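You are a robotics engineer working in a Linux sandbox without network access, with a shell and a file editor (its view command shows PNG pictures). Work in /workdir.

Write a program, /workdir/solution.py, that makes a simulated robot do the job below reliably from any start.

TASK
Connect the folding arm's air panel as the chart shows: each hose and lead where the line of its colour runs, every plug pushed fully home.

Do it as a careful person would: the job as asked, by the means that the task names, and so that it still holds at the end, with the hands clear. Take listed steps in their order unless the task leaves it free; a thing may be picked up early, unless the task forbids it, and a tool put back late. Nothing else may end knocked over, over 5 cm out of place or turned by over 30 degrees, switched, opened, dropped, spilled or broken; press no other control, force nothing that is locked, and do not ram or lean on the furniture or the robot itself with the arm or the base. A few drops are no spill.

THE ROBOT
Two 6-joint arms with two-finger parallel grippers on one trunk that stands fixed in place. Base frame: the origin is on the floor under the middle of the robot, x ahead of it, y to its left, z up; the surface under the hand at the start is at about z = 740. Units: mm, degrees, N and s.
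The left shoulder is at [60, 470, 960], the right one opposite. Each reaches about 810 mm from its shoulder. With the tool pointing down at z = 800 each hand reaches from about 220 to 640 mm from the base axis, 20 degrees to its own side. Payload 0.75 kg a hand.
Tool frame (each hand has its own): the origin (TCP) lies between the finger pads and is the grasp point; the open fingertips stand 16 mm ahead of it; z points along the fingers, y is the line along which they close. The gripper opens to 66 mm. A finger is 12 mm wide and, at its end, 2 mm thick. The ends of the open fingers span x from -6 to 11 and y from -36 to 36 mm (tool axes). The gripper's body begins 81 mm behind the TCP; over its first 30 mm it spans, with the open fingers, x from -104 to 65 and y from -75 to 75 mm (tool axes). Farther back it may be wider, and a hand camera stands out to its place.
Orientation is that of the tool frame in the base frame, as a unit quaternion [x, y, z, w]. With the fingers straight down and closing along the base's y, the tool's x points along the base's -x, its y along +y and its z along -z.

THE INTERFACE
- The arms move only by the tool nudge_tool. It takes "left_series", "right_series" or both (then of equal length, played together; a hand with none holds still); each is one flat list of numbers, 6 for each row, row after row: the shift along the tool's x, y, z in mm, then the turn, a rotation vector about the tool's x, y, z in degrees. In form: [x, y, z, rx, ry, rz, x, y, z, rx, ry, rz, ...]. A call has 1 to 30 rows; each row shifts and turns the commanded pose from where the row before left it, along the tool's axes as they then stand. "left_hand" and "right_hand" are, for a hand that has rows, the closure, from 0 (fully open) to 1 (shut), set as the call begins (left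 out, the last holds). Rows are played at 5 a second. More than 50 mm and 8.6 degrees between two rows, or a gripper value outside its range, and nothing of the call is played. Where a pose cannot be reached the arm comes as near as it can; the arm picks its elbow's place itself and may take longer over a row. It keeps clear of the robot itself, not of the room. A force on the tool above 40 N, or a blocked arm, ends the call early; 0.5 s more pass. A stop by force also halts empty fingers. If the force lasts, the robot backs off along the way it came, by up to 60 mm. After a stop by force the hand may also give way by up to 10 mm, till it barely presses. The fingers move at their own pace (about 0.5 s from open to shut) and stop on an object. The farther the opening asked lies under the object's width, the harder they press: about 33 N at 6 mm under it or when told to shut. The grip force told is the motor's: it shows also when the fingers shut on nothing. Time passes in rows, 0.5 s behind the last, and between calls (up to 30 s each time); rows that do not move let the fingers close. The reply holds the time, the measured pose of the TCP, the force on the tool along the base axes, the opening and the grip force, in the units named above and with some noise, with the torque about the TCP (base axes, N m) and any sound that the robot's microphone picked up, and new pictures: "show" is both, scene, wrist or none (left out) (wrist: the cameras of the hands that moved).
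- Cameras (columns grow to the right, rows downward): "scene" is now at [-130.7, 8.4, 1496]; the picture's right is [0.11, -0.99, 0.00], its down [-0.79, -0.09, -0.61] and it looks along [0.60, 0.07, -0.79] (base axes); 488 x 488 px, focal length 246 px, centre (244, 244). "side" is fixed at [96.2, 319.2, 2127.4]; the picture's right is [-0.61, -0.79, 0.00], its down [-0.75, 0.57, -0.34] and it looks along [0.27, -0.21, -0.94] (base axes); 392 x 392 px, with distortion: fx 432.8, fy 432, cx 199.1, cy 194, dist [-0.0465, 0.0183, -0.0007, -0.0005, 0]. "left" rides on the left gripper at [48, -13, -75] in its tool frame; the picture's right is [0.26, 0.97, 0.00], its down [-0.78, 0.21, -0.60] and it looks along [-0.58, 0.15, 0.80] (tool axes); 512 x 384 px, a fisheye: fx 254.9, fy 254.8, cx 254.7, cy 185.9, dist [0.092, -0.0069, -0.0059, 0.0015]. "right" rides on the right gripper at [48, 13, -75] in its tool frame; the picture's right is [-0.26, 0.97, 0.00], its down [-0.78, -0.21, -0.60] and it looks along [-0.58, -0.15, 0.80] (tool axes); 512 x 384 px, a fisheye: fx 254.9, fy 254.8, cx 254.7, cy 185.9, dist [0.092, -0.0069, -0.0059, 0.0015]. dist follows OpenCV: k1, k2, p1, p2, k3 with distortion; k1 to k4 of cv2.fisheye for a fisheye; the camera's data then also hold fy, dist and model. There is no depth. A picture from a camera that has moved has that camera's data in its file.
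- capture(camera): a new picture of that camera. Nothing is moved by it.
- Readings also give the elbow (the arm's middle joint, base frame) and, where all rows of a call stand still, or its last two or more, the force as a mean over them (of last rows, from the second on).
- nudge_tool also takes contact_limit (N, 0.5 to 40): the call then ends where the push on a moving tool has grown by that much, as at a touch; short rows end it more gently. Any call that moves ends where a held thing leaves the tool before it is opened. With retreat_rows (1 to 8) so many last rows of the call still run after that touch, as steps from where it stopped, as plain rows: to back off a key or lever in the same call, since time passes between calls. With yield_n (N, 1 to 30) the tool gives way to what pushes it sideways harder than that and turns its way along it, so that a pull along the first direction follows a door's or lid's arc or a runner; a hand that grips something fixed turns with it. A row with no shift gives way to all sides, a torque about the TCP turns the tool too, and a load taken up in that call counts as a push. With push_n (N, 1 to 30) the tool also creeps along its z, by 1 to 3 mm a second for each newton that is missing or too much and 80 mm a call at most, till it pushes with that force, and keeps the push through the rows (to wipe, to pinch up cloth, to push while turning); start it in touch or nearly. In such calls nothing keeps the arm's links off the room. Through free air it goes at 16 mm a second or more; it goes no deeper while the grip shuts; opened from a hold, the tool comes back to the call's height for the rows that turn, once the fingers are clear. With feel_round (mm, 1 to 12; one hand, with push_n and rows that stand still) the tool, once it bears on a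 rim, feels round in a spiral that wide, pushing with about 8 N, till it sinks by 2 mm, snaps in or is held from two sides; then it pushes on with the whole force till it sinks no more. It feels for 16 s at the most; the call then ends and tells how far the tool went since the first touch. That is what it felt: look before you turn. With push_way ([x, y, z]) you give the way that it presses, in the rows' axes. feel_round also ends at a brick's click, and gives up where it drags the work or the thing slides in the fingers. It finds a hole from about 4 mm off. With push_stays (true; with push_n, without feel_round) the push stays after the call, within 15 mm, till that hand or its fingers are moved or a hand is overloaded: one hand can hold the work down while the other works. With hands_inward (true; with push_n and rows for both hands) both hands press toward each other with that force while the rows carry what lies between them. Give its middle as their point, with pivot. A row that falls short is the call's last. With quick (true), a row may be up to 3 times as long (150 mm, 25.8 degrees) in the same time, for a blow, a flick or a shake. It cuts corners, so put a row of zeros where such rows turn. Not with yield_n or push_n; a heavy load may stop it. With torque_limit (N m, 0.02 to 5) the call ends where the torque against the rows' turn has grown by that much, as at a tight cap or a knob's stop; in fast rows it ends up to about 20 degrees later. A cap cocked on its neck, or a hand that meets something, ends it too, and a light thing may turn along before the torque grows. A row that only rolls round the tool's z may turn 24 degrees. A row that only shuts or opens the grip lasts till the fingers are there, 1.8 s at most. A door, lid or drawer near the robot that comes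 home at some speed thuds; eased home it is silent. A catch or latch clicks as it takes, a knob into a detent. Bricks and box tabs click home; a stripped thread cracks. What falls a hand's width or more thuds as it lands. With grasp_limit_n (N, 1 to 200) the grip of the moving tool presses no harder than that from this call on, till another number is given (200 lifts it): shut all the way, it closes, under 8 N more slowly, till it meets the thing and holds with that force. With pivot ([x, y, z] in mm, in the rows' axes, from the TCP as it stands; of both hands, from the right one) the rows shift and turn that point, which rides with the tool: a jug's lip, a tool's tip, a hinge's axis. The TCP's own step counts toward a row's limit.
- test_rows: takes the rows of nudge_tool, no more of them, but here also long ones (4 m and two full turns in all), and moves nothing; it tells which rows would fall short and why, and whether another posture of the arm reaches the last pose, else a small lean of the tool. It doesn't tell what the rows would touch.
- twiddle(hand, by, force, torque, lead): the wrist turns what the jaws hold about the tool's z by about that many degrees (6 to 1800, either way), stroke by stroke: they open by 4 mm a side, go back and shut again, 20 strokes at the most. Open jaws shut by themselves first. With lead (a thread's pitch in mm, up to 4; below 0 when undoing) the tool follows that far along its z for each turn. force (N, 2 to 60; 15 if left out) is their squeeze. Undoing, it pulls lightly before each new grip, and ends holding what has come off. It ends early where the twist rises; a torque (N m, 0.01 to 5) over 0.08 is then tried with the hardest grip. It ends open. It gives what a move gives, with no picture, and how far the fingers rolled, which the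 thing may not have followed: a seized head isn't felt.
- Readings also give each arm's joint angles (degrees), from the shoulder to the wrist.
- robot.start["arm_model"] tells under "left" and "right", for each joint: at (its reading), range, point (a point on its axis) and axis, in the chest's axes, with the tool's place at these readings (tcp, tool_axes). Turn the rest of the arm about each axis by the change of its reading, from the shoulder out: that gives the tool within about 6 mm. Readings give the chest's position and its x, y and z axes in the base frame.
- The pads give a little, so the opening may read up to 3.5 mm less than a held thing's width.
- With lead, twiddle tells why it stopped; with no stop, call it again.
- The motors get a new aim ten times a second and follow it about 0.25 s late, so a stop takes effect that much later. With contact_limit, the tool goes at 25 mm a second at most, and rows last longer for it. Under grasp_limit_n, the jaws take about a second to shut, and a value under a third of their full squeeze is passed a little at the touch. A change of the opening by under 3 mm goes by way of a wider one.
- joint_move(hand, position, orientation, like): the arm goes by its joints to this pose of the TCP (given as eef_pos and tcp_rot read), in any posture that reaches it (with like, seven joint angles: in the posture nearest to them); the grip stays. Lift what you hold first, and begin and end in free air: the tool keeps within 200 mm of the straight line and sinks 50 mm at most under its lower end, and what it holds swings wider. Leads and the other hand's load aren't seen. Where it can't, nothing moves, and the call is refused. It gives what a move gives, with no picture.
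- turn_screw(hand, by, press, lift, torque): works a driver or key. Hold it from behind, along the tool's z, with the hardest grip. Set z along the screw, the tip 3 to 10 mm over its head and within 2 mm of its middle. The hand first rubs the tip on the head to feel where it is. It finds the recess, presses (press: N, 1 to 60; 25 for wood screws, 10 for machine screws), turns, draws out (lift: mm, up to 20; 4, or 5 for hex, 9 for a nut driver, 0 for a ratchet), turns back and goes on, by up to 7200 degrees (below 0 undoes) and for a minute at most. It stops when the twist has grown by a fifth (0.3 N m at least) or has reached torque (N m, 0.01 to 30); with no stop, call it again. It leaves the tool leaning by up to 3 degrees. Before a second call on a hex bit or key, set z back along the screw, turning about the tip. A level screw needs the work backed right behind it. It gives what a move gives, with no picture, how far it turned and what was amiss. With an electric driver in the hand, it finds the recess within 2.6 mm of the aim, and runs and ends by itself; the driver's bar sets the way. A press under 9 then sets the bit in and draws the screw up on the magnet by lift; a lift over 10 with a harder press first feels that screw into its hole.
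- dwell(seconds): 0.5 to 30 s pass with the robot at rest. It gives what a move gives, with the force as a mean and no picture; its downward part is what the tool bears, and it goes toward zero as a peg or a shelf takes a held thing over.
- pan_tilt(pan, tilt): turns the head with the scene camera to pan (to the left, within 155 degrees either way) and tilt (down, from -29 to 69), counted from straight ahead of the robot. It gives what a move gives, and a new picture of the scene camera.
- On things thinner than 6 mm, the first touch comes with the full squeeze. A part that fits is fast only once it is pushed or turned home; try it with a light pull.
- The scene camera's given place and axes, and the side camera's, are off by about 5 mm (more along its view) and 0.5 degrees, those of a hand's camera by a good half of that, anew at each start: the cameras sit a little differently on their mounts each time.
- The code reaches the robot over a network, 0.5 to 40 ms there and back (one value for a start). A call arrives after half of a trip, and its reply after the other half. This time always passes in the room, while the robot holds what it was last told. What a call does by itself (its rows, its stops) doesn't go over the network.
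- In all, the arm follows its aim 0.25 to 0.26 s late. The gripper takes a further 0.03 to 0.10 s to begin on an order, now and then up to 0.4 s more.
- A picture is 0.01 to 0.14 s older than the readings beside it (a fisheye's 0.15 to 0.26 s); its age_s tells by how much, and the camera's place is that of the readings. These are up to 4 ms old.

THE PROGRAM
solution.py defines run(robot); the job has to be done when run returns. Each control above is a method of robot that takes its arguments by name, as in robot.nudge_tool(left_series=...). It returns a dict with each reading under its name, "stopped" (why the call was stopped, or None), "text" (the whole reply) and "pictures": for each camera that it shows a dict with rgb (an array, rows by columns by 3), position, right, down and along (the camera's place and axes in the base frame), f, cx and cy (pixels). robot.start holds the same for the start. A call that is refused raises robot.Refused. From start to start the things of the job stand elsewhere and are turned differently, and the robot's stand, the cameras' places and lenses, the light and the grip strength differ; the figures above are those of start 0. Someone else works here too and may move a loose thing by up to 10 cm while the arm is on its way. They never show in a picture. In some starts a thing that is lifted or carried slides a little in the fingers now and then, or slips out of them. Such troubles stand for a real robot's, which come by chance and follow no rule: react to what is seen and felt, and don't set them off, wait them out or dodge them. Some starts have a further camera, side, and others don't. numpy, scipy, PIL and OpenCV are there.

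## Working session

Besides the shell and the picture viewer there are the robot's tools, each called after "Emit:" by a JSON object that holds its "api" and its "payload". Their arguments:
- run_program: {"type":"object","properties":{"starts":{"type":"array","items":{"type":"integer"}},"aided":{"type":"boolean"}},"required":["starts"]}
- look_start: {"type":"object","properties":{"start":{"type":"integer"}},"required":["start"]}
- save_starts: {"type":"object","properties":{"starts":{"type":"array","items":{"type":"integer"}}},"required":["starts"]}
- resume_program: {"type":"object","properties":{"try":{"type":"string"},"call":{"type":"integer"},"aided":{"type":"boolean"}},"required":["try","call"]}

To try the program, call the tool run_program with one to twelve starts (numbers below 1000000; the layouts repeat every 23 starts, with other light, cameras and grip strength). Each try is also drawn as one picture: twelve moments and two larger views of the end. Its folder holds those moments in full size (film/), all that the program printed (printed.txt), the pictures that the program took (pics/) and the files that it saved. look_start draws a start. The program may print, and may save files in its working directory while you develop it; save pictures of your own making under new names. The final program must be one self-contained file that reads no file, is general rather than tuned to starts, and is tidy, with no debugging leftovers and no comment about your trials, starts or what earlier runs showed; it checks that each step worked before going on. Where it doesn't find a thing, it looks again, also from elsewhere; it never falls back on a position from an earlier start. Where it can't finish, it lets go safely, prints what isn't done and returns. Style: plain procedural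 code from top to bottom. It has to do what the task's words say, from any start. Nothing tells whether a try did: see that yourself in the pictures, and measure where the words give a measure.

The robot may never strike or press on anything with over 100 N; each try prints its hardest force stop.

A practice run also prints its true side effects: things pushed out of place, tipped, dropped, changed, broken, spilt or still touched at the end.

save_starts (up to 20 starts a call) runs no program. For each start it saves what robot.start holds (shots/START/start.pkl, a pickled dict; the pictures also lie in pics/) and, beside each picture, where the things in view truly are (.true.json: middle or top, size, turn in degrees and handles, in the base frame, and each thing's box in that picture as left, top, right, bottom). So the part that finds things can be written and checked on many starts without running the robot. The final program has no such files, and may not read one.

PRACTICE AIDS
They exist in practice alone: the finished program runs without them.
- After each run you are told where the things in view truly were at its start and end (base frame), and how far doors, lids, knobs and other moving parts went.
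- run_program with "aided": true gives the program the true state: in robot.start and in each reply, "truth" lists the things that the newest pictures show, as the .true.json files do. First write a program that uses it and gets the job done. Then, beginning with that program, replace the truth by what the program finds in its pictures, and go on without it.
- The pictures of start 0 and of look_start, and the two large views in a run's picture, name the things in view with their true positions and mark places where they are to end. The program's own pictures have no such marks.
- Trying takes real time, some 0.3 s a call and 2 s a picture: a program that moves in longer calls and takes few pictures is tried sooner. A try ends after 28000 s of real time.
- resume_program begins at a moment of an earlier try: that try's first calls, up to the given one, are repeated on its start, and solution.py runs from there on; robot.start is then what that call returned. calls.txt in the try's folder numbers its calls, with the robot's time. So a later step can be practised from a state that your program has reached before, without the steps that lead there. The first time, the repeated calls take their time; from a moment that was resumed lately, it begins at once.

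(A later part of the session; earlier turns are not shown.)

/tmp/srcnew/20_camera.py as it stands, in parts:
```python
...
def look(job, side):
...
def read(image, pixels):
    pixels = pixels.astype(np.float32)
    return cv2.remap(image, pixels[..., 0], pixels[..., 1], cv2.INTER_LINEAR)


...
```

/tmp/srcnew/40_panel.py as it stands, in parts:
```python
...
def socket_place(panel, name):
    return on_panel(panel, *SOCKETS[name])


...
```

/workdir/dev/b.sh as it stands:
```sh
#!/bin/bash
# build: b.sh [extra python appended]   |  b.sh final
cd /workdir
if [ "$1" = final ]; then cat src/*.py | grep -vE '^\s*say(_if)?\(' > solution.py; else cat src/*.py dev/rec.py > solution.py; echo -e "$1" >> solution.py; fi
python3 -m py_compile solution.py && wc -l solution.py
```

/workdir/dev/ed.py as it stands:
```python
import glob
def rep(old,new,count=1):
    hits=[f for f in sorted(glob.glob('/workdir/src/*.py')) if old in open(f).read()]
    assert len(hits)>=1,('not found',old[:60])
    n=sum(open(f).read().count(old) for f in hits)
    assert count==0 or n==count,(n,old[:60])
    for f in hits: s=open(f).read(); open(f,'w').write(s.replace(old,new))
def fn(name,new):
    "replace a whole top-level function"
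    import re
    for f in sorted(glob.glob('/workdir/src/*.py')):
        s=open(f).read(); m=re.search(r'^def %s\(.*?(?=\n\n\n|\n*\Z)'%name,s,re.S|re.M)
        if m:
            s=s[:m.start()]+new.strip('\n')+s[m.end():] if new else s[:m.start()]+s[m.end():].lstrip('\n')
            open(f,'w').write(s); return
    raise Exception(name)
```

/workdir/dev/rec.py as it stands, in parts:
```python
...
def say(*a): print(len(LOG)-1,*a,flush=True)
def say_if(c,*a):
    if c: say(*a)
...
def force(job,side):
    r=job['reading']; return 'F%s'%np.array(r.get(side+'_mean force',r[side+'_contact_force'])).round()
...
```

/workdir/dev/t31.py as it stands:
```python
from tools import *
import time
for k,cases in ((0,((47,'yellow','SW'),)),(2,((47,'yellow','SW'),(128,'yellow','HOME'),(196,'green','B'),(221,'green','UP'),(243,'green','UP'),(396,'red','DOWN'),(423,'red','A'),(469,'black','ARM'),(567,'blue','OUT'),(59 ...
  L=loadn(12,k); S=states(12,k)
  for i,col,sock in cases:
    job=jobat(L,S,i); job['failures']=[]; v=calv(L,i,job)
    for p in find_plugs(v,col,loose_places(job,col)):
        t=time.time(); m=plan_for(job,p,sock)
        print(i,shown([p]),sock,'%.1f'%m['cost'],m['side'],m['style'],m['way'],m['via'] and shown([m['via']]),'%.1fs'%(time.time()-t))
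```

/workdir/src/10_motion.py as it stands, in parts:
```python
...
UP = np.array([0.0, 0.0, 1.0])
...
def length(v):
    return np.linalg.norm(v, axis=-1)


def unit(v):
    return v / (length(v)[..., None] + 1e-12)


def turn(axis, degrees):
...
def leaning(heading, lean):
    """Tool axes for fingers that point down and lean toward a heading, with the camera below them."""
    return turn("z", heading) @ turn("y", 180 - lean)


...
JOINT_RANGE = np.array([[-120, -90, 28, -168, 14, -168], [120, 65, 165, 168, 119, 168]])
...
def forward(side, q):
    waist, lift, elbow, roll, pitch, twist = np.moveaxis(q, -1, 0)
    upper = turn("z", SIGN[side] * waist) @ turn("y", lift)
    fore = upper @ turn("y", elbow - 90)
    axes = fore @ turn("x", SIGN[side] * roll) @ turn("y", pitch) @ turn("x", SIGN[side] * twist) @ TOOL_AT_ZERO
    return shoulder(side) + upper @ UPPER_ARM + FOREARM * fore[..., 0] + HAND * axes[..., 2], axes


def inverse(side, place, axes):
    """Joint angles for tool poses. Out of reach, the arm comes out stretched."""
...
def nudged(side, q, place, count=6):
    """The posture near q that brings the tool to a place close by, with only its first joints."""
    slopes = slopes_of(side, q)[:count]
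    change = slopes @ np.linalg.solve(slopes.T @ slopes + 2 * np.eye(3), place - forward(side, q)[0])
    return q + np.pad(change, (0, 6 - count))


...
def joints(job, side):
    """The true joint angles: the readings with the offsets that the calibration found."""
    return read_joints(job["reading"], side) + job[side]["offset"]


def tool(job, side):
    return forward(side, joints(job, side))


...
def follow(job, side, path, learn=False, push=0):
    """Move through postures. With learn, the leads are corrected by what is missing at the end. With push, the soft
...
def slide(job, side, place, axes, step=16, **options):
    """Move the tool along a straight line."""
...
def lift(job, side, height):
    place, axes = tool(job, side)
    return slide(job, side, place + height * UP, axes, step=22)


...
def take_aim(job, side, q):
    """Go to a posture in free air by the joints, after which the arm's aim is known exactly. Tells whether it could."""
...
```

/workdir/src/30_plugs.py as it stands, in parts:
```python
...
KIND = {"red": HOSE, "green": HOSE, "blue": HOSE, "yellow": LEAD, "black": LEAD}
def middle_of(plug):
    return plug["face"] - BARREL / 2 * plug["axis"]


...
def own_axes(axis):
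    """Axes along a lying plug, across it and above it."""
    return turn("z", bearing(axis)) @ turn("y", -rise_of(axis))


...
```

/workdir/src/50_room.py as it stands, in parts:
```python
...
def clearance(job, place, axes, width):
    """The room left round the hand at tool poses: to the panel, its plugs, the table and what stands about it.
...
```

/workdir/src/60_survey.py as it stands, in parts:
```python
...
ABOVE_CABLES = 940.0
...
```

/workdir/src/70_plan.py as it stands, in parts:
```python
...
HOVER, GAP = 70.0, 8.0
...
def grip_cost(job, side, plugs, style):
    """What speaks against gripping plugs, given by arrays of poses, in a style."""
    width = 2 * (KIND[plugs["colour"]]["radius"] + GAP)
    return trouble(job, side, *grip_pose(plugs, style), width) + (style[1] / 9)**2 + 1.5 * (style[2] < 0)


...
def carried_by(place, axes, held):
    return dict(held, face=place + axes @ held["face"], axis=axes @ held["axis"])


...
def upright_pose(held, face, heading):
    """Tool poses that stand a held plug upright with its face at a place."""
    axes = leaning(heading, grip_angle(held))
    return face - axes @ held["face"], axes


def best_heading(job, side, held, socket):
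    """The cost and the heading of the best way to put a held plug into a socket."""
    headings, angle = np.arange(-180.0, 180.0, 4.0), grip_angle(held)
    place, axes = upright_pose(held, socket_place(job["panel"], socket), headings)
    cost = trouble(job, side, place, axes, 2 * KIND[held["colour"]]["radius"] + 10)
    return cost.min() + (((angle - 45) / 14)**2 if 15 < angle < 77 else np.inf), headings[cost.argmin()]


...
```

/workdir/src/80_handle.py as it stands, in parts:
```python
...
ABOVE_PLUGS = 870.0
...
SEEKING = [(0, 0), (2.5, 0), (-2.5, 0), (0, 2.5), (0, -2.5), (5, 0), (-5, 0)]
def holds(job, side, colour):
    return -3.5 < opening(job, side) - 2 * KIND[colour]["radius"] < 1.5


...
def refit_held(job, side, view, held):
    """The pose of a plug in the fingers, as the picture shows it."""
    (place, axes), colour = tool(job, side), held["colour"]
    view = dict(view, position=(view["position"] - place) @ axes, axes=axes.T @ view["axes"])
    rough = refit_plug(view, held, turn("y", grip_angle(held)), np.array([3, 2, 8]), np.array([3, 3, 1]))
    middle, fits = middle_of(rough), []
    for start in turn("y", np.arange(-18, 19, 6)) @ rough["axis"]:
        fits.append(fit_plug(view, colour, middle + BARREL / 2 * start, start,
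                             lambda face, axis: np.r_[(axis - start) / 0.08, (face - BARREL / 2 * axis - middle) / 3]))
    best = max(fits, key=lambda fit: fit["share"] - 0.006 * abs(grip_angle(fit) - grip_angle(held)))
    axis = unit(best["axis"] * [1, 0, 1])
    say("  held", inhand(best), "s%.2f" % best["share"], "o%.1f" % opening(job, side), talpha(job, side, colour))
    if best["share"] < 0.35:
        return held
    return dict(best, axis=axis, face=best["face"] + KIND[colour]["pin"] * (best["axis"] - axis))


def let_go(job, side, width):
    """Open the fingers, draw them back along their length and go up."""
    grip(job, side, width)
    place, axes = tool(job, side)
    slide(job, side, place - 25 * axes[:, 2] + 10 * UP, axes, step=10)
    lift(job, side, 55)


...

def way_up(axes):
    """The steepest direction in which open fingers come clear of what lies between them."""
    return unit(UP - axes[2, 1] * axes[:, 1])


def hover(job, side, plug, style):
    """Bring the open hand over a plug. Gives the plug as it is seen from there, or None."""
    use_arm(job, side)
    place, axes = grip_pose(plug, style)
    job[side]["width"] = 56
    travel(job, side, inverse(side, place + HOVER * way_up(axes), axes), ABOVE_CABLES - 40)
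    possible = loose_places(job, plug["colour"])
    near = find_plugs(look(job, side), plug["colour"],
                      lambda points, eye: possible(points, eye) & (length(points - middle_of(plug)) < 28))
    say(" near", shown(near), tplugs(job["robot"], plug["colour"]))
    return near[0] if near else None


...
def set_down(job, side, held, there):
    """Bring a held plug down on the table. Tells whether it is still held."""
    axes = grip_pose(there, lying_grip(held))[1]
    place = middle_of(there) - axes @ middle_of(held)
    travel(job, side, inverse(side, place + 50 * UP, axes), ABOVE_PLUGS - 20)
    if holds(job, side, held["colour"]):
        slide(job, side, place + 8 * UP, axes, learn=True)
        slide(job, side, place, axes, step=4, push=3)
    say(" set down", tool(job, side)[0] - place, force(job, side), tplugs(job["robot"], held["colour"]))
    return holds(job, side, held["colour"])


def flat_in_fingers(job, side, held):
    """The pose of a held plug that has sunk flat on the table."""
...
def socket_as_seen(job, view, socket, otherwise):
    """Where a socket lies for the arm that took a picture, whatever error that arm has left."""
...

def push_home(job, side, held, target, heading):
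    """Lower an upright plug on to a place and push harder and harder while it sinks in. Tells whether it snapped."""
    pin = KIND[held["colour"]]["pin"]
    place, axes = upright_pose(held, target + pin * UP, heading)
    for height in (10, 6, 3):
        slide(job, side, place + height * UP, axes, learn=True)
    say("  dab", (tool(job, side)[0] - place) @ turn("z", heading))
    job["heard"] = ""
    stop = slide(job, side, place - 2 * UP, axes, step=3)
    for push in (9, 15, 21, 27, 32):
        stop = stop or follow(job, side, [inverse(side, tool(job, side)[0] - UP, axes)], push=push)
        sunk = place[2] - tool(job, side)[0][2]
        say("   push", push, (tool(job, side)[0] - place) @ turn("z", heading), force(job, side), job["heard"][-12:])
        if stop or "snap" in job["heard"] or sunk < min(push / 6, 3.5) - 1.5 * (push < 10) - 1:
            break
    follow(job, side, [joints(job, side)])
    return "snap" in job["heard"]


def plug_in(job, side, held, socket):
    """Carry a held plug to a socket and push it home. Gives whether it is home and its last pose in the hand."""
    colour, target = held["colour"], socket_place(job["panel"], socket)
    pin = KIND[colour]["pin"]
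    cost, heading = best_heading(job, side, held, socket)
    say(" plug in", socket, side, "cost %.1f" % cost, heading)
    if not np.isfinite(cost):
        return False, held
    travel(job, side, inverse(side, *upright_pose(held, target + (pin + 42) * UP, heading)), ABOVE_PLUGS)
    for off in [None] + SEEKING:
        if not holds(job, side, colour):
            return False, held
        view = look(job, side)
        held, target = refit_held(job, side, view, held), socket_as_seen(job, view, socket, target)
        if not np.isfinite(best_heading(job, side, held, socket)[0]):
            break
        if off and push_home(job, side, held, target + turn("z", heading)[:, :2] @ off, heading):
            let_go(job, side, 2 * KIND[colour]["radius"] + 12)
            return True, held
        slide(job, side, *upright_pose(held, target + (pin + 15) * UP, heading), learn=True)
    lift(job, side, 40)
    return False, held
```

View /workdir/v/s.png

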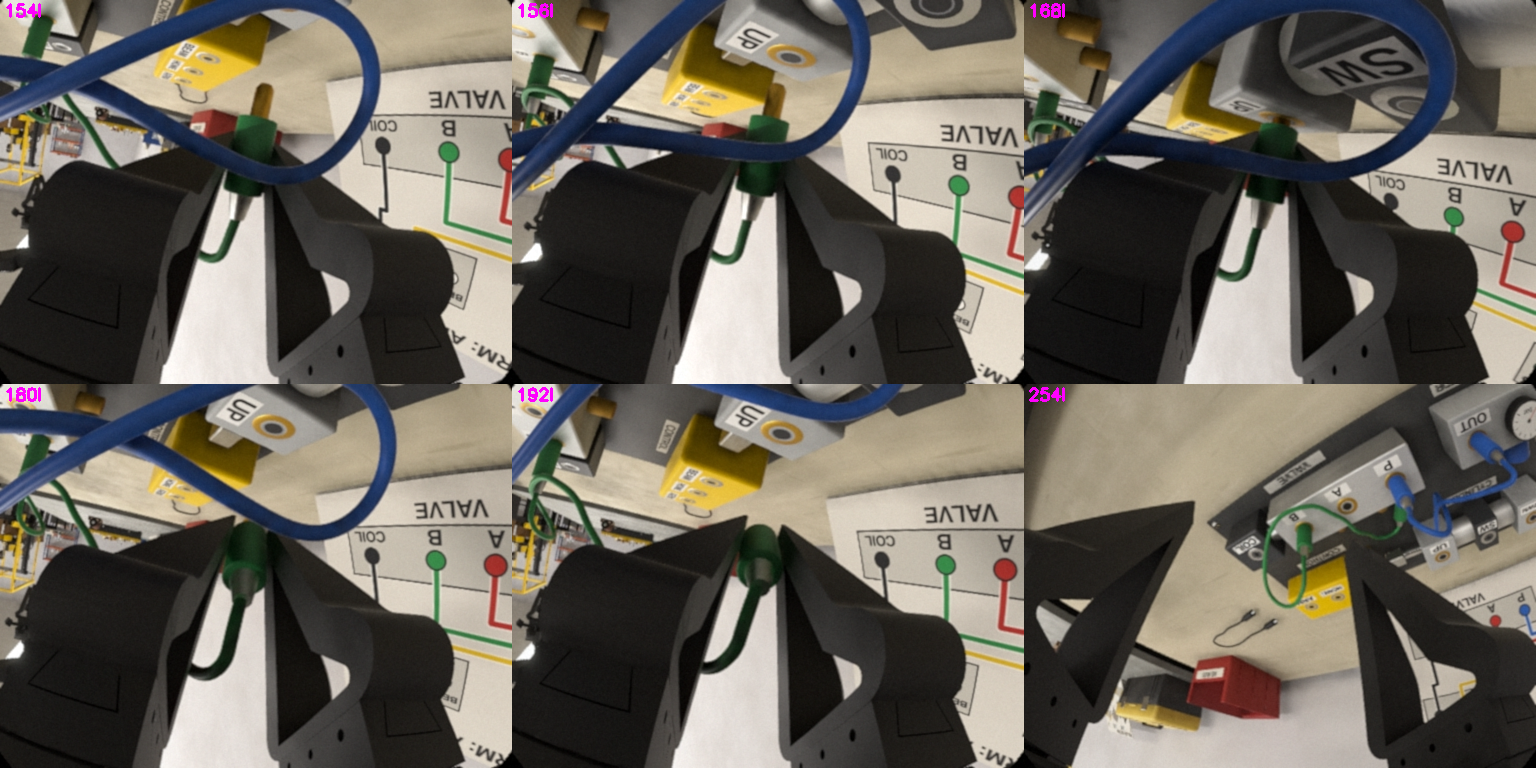

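```bash
cd /workdir/dev; cat > e.py <<'E'
from ed import *
fn('grip_pose','''
def way_up(axes):
    """The steepest direction in which open fingers come clear of what lies between them."""
    return unit(UP - axes[..., 2, 1:2] * axes[..., 1])


def grip_pose(plug, style):
    """The tool's pose for a grip: so far back that the face stands out, and so high that both fingers fit."""
    about, bank, lean = style
    axis, radius = plug["axis"], KIND[plug["colour"]]["radius"]
    axes = own_axes(axis) @ turn("x", bank) @ leaning(about, lean) @ turn("z", 180)
    place = middle_of(plug) - 4.5 * (about == 0) * axis - (16 - radius) * axes[..., 2]
    return place + (radius + GAP) * np.sin(np.radians(abs(bank))) * way_up(axes), axes
''')
s=open('/workdir/src/80_handle.py').read()
a=s.index('def way_up'); b=s.index('def hover')
open('/workdir/src/80_handle.py','w').write(s[:a]+s[b:])
rep("(style[1] / 9)**2","(style[1] / 6)**2")
rep('''    if best["share"] < 0.35:
        return held
''','''    if best["share"] < 0.35:
        return dict(held, share=best["share"])
''')
fn('push_home','''
def push_home(job, side, held, target, heading):
    """Lower an upright plug on to a place and push harder and harder while it sinks in. Tells whether it snapped."""
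    pin = KIND[held["colour"]]["pin"]
    place, axes = upright_pose(held, target + pin * UP, heading)
    for height in (10, 6, 3):
        slide(job, side, place + height * UP, axes, learn=True)
    say("  dab", (tool(job, side)[0] - place) @ turn("z", heading))
    job["heard"] = ""
    stop = slide(job, side, place - 2 * UP, axes, step=3)
    for push in (9, 14, 19, 24, 29):
        stop = stop or follow(job, side, [inverse(side, tool(job, side)[0] - UP, axes)], push=push)
        sunk = place[2] - tool(job, side)[0][2]
        say("   push", push, (tool(job, side)[0] - place) @ turn("z", heading), force(job, side), job["heard"][-12:])
        if stop or "snap" in job["heard"] or (push > 10 and sunk < 0.35 * pin):
            break
    follow(job, side, [joints(job, side)])
    return "snap" in job["heard"]
''')
fn('plug_in','''
def plug_in(job, side, held, socket):
    """Carry a held plug to a socket and push it home. Gives whether it is home and its last pose in the hand."""
    colour, target = held["colour"], socket_place(job["panel"], socket)
    pin = KIND[colour]["pin"]
    cost, heading = best_heading(job, side, held, socket)
    say(" plug in", socket, side, "cost %.1f" % cost, heading)
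    if not np.isfinite(cost):
        return False, held
    stop = travel(job, side, inverse(side, *upright_pose(held, target + (pin + 42) * UP, heading)), ABOVE_PLUGS)
    for tries, off in enumerate([None] + SEEKING):
        if stop or not holds(job, side, colour):
            break
        view = look(job, side)
        held, target = refit_held(job, side, view, held), socket_as_seen(job, view, socket, target)
        if (tries > 1 and held["share"] < 0.35) or not np.isfinite(best_heading(job, side, held, socket)[0]):
            break
        if off and push_home(job, side, held, target + turn("z", heading)[:, :2] @ off, heading):
            let_go(job, side, 2 * KIND[colour]["radius"] + 12)
            return True, held
        if off:
            lift(job, side, max(target[2] + pin + 6 - carried_by(*tool(job, side), held)["face"][2], 0))
        slide(job, side, *upright_pose(held, target + (pin + 15) * UP, heading), learn=True)
    lift(job, side, 50)
    return False, held
''')
fn('travel','''
def way_to(job, side, goal, height):
    """Postures on the way to one: the wrist turns evenly and the tool keeps at a height."""
    q = joints(job, side)
    (p0, p1), _ = forward(side, np.array([q, goal]))
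    count = int(max(length(p1 - p0) / 30, np.abs(goal - q).max() / 7)) + 2
    shares = np.linspace(0, 1, count + 1)[1:, None]
    bulge = np.minimum(5 * np.minimum(shares, 1 - shares), 1) * min(length(p1 - p0) / 100 + count / 20, 1)
    line = p0 + shares * (p1 - p0)
    line += bulge * (height - line[:, 2:]).clip(0) * UP
    best = -np.inf, None
    for detour in (0, 40, 80):
        path = q + shares * (goal - q)
        for _ in range(6):
            path = np.array([nudged(side, *pair, 3) for pair in zip(path, line + bulge * [-detour, 0, detour / 3])])
            path[:, 2] = np.maximum(path[:, 2], JOINT_RANGE[0, 2] - 3)
        room = min(clearance(job, *forward(side, path), job[side]["width"]).min(), 15) - detour / 20
        best = max(best, (room, list(path)), key=lambda way: way[0])
    say_if(best[0] < 8, "  travel", side, goal.round(), count, "room %.0f" % best[0])
    return best[1]


def travel(job, side, goal, height):
    """Go to a posture. Where the hand is held up, it goes back and tries a higher way. Gives the last stop, or None."""
    for higher in (0, 70, 140):
        if not job[side]["sure"]:
            take_aim(job, side, joints(job, side))
        path = [joints(job, side)] + way_to(job, side, goal, height + higher)
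        stop = follow(job, side, path[1:])
        if not stop:
            return None
        follow(job, side, path[np.argmin(length(np.array(path) - joints(job, side)))::-1])
        lift(job, side, 50)
    return stop
''')
rep('''    travel(job, side, inverse(side, place + 50 * UP, axes), ABOVE_PLUGS - 20)
    if holds(job, side, held["colour"]):''','''    stop = travel(job, side, inverse(side, place + 50 * UP, axes), ABOVE_PLUGS - 20)
    if not stop and holds(job, side, held["colour"]):''')
rep('''    return holds(job, side, held["colour"])


def flat''','''    return not stop and holds(job, side, held["colour"])


def flat''')
rep('''    travel(job, side, inverse(side, place + HOVER * way_up(axes), axes), ABOVE_CABLES - 40)
''','''    if travel(job, side, inverse(side, place + HOVER * way_up(axes), axes), ABOVE_CABLES - 40):
        return None
''')
E
python3 e.py; ./b.sh; python3 t31.py | cut -c1-120
```

```text
1361 solution.py
47 yel628.5,371.0,745.8 h-53 r-2 s0.50 SW 1.9 left (0, 0, 37) straight None 0.0s
47 yel600.9,308.9,745.5 h-116 r-1 s0.74 SW 8.0 left (0, 12, 37) straight None 0.1s
47 yel642.7,288.1,745.8 h-118 r-2 s0.59 SW 18.2 left (0, 12, 5) lean yel611.0,358.3,746.4 h-60 r0 s0.00 0.1s
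196 gre453.9,-188.6,747.8 h95 r-1 s0.83 B 1.5 right (0, 0, 37) straight None 0.1s
196 gre406.5,-192.5,747.0 h95 r0 s0.76 B 1.5 right (0, 0, 37) straight None 0.0s
221 gre395.6,-172.3,746.7 h-151 r-1 s0.65 UP 25.7 right (0, 0, 5) leave gre288.0,0.0,747.4 h180 r0 s0.00 0.2s
243 gre298.9,-6.5,747.3 h147 r-1 s0.73 UP 14.7 left (0, 0, 5) lean gre329.5,-1.9,747.4 h-105 r0 s0.00 0.2s
396 red546.1,310.7,747.5 h-98 r-1 s0.82 DOWN 1.8 left (0, 0, 37) straight None 0.0s
396 red498.9,317.4,747.3 h-98 r0 s0.80 DOWN 1.4 left (0, 0, 37) straight None 0.0s
423 red561.4,275.9,747.1 h132 r2 s0.64 A 13.6 left (0, 0, 5) lean red571.7,341.0,747.4 h30 r0 s0.00 0.1s
469 bla579.1,-210.6,746.9 h89 r-2 s0.92 ARM 2.8 right (0, 0, 37) straight None 0.0s
469 bla627.0,-211.1,746.9 h88 r-2 s0.86 ARM 7.2 right (0, -12, 37) straight None 0.1s
567 blu445.0,349.4,747.9 h-78 r1 s0.84 OUT 1.2 left (0, 0, 37) straight None 0.0s
567 blu398.1,338.9,748.1 h-78 r3 s0.83 OUT 1.3 left (0, 0, 37) straight None 0.0s
593 blu392.1,313.5,746.3 h149 r-3 s0.78 P 4.1 left (0, 0, 22) straight None 0.0s
```

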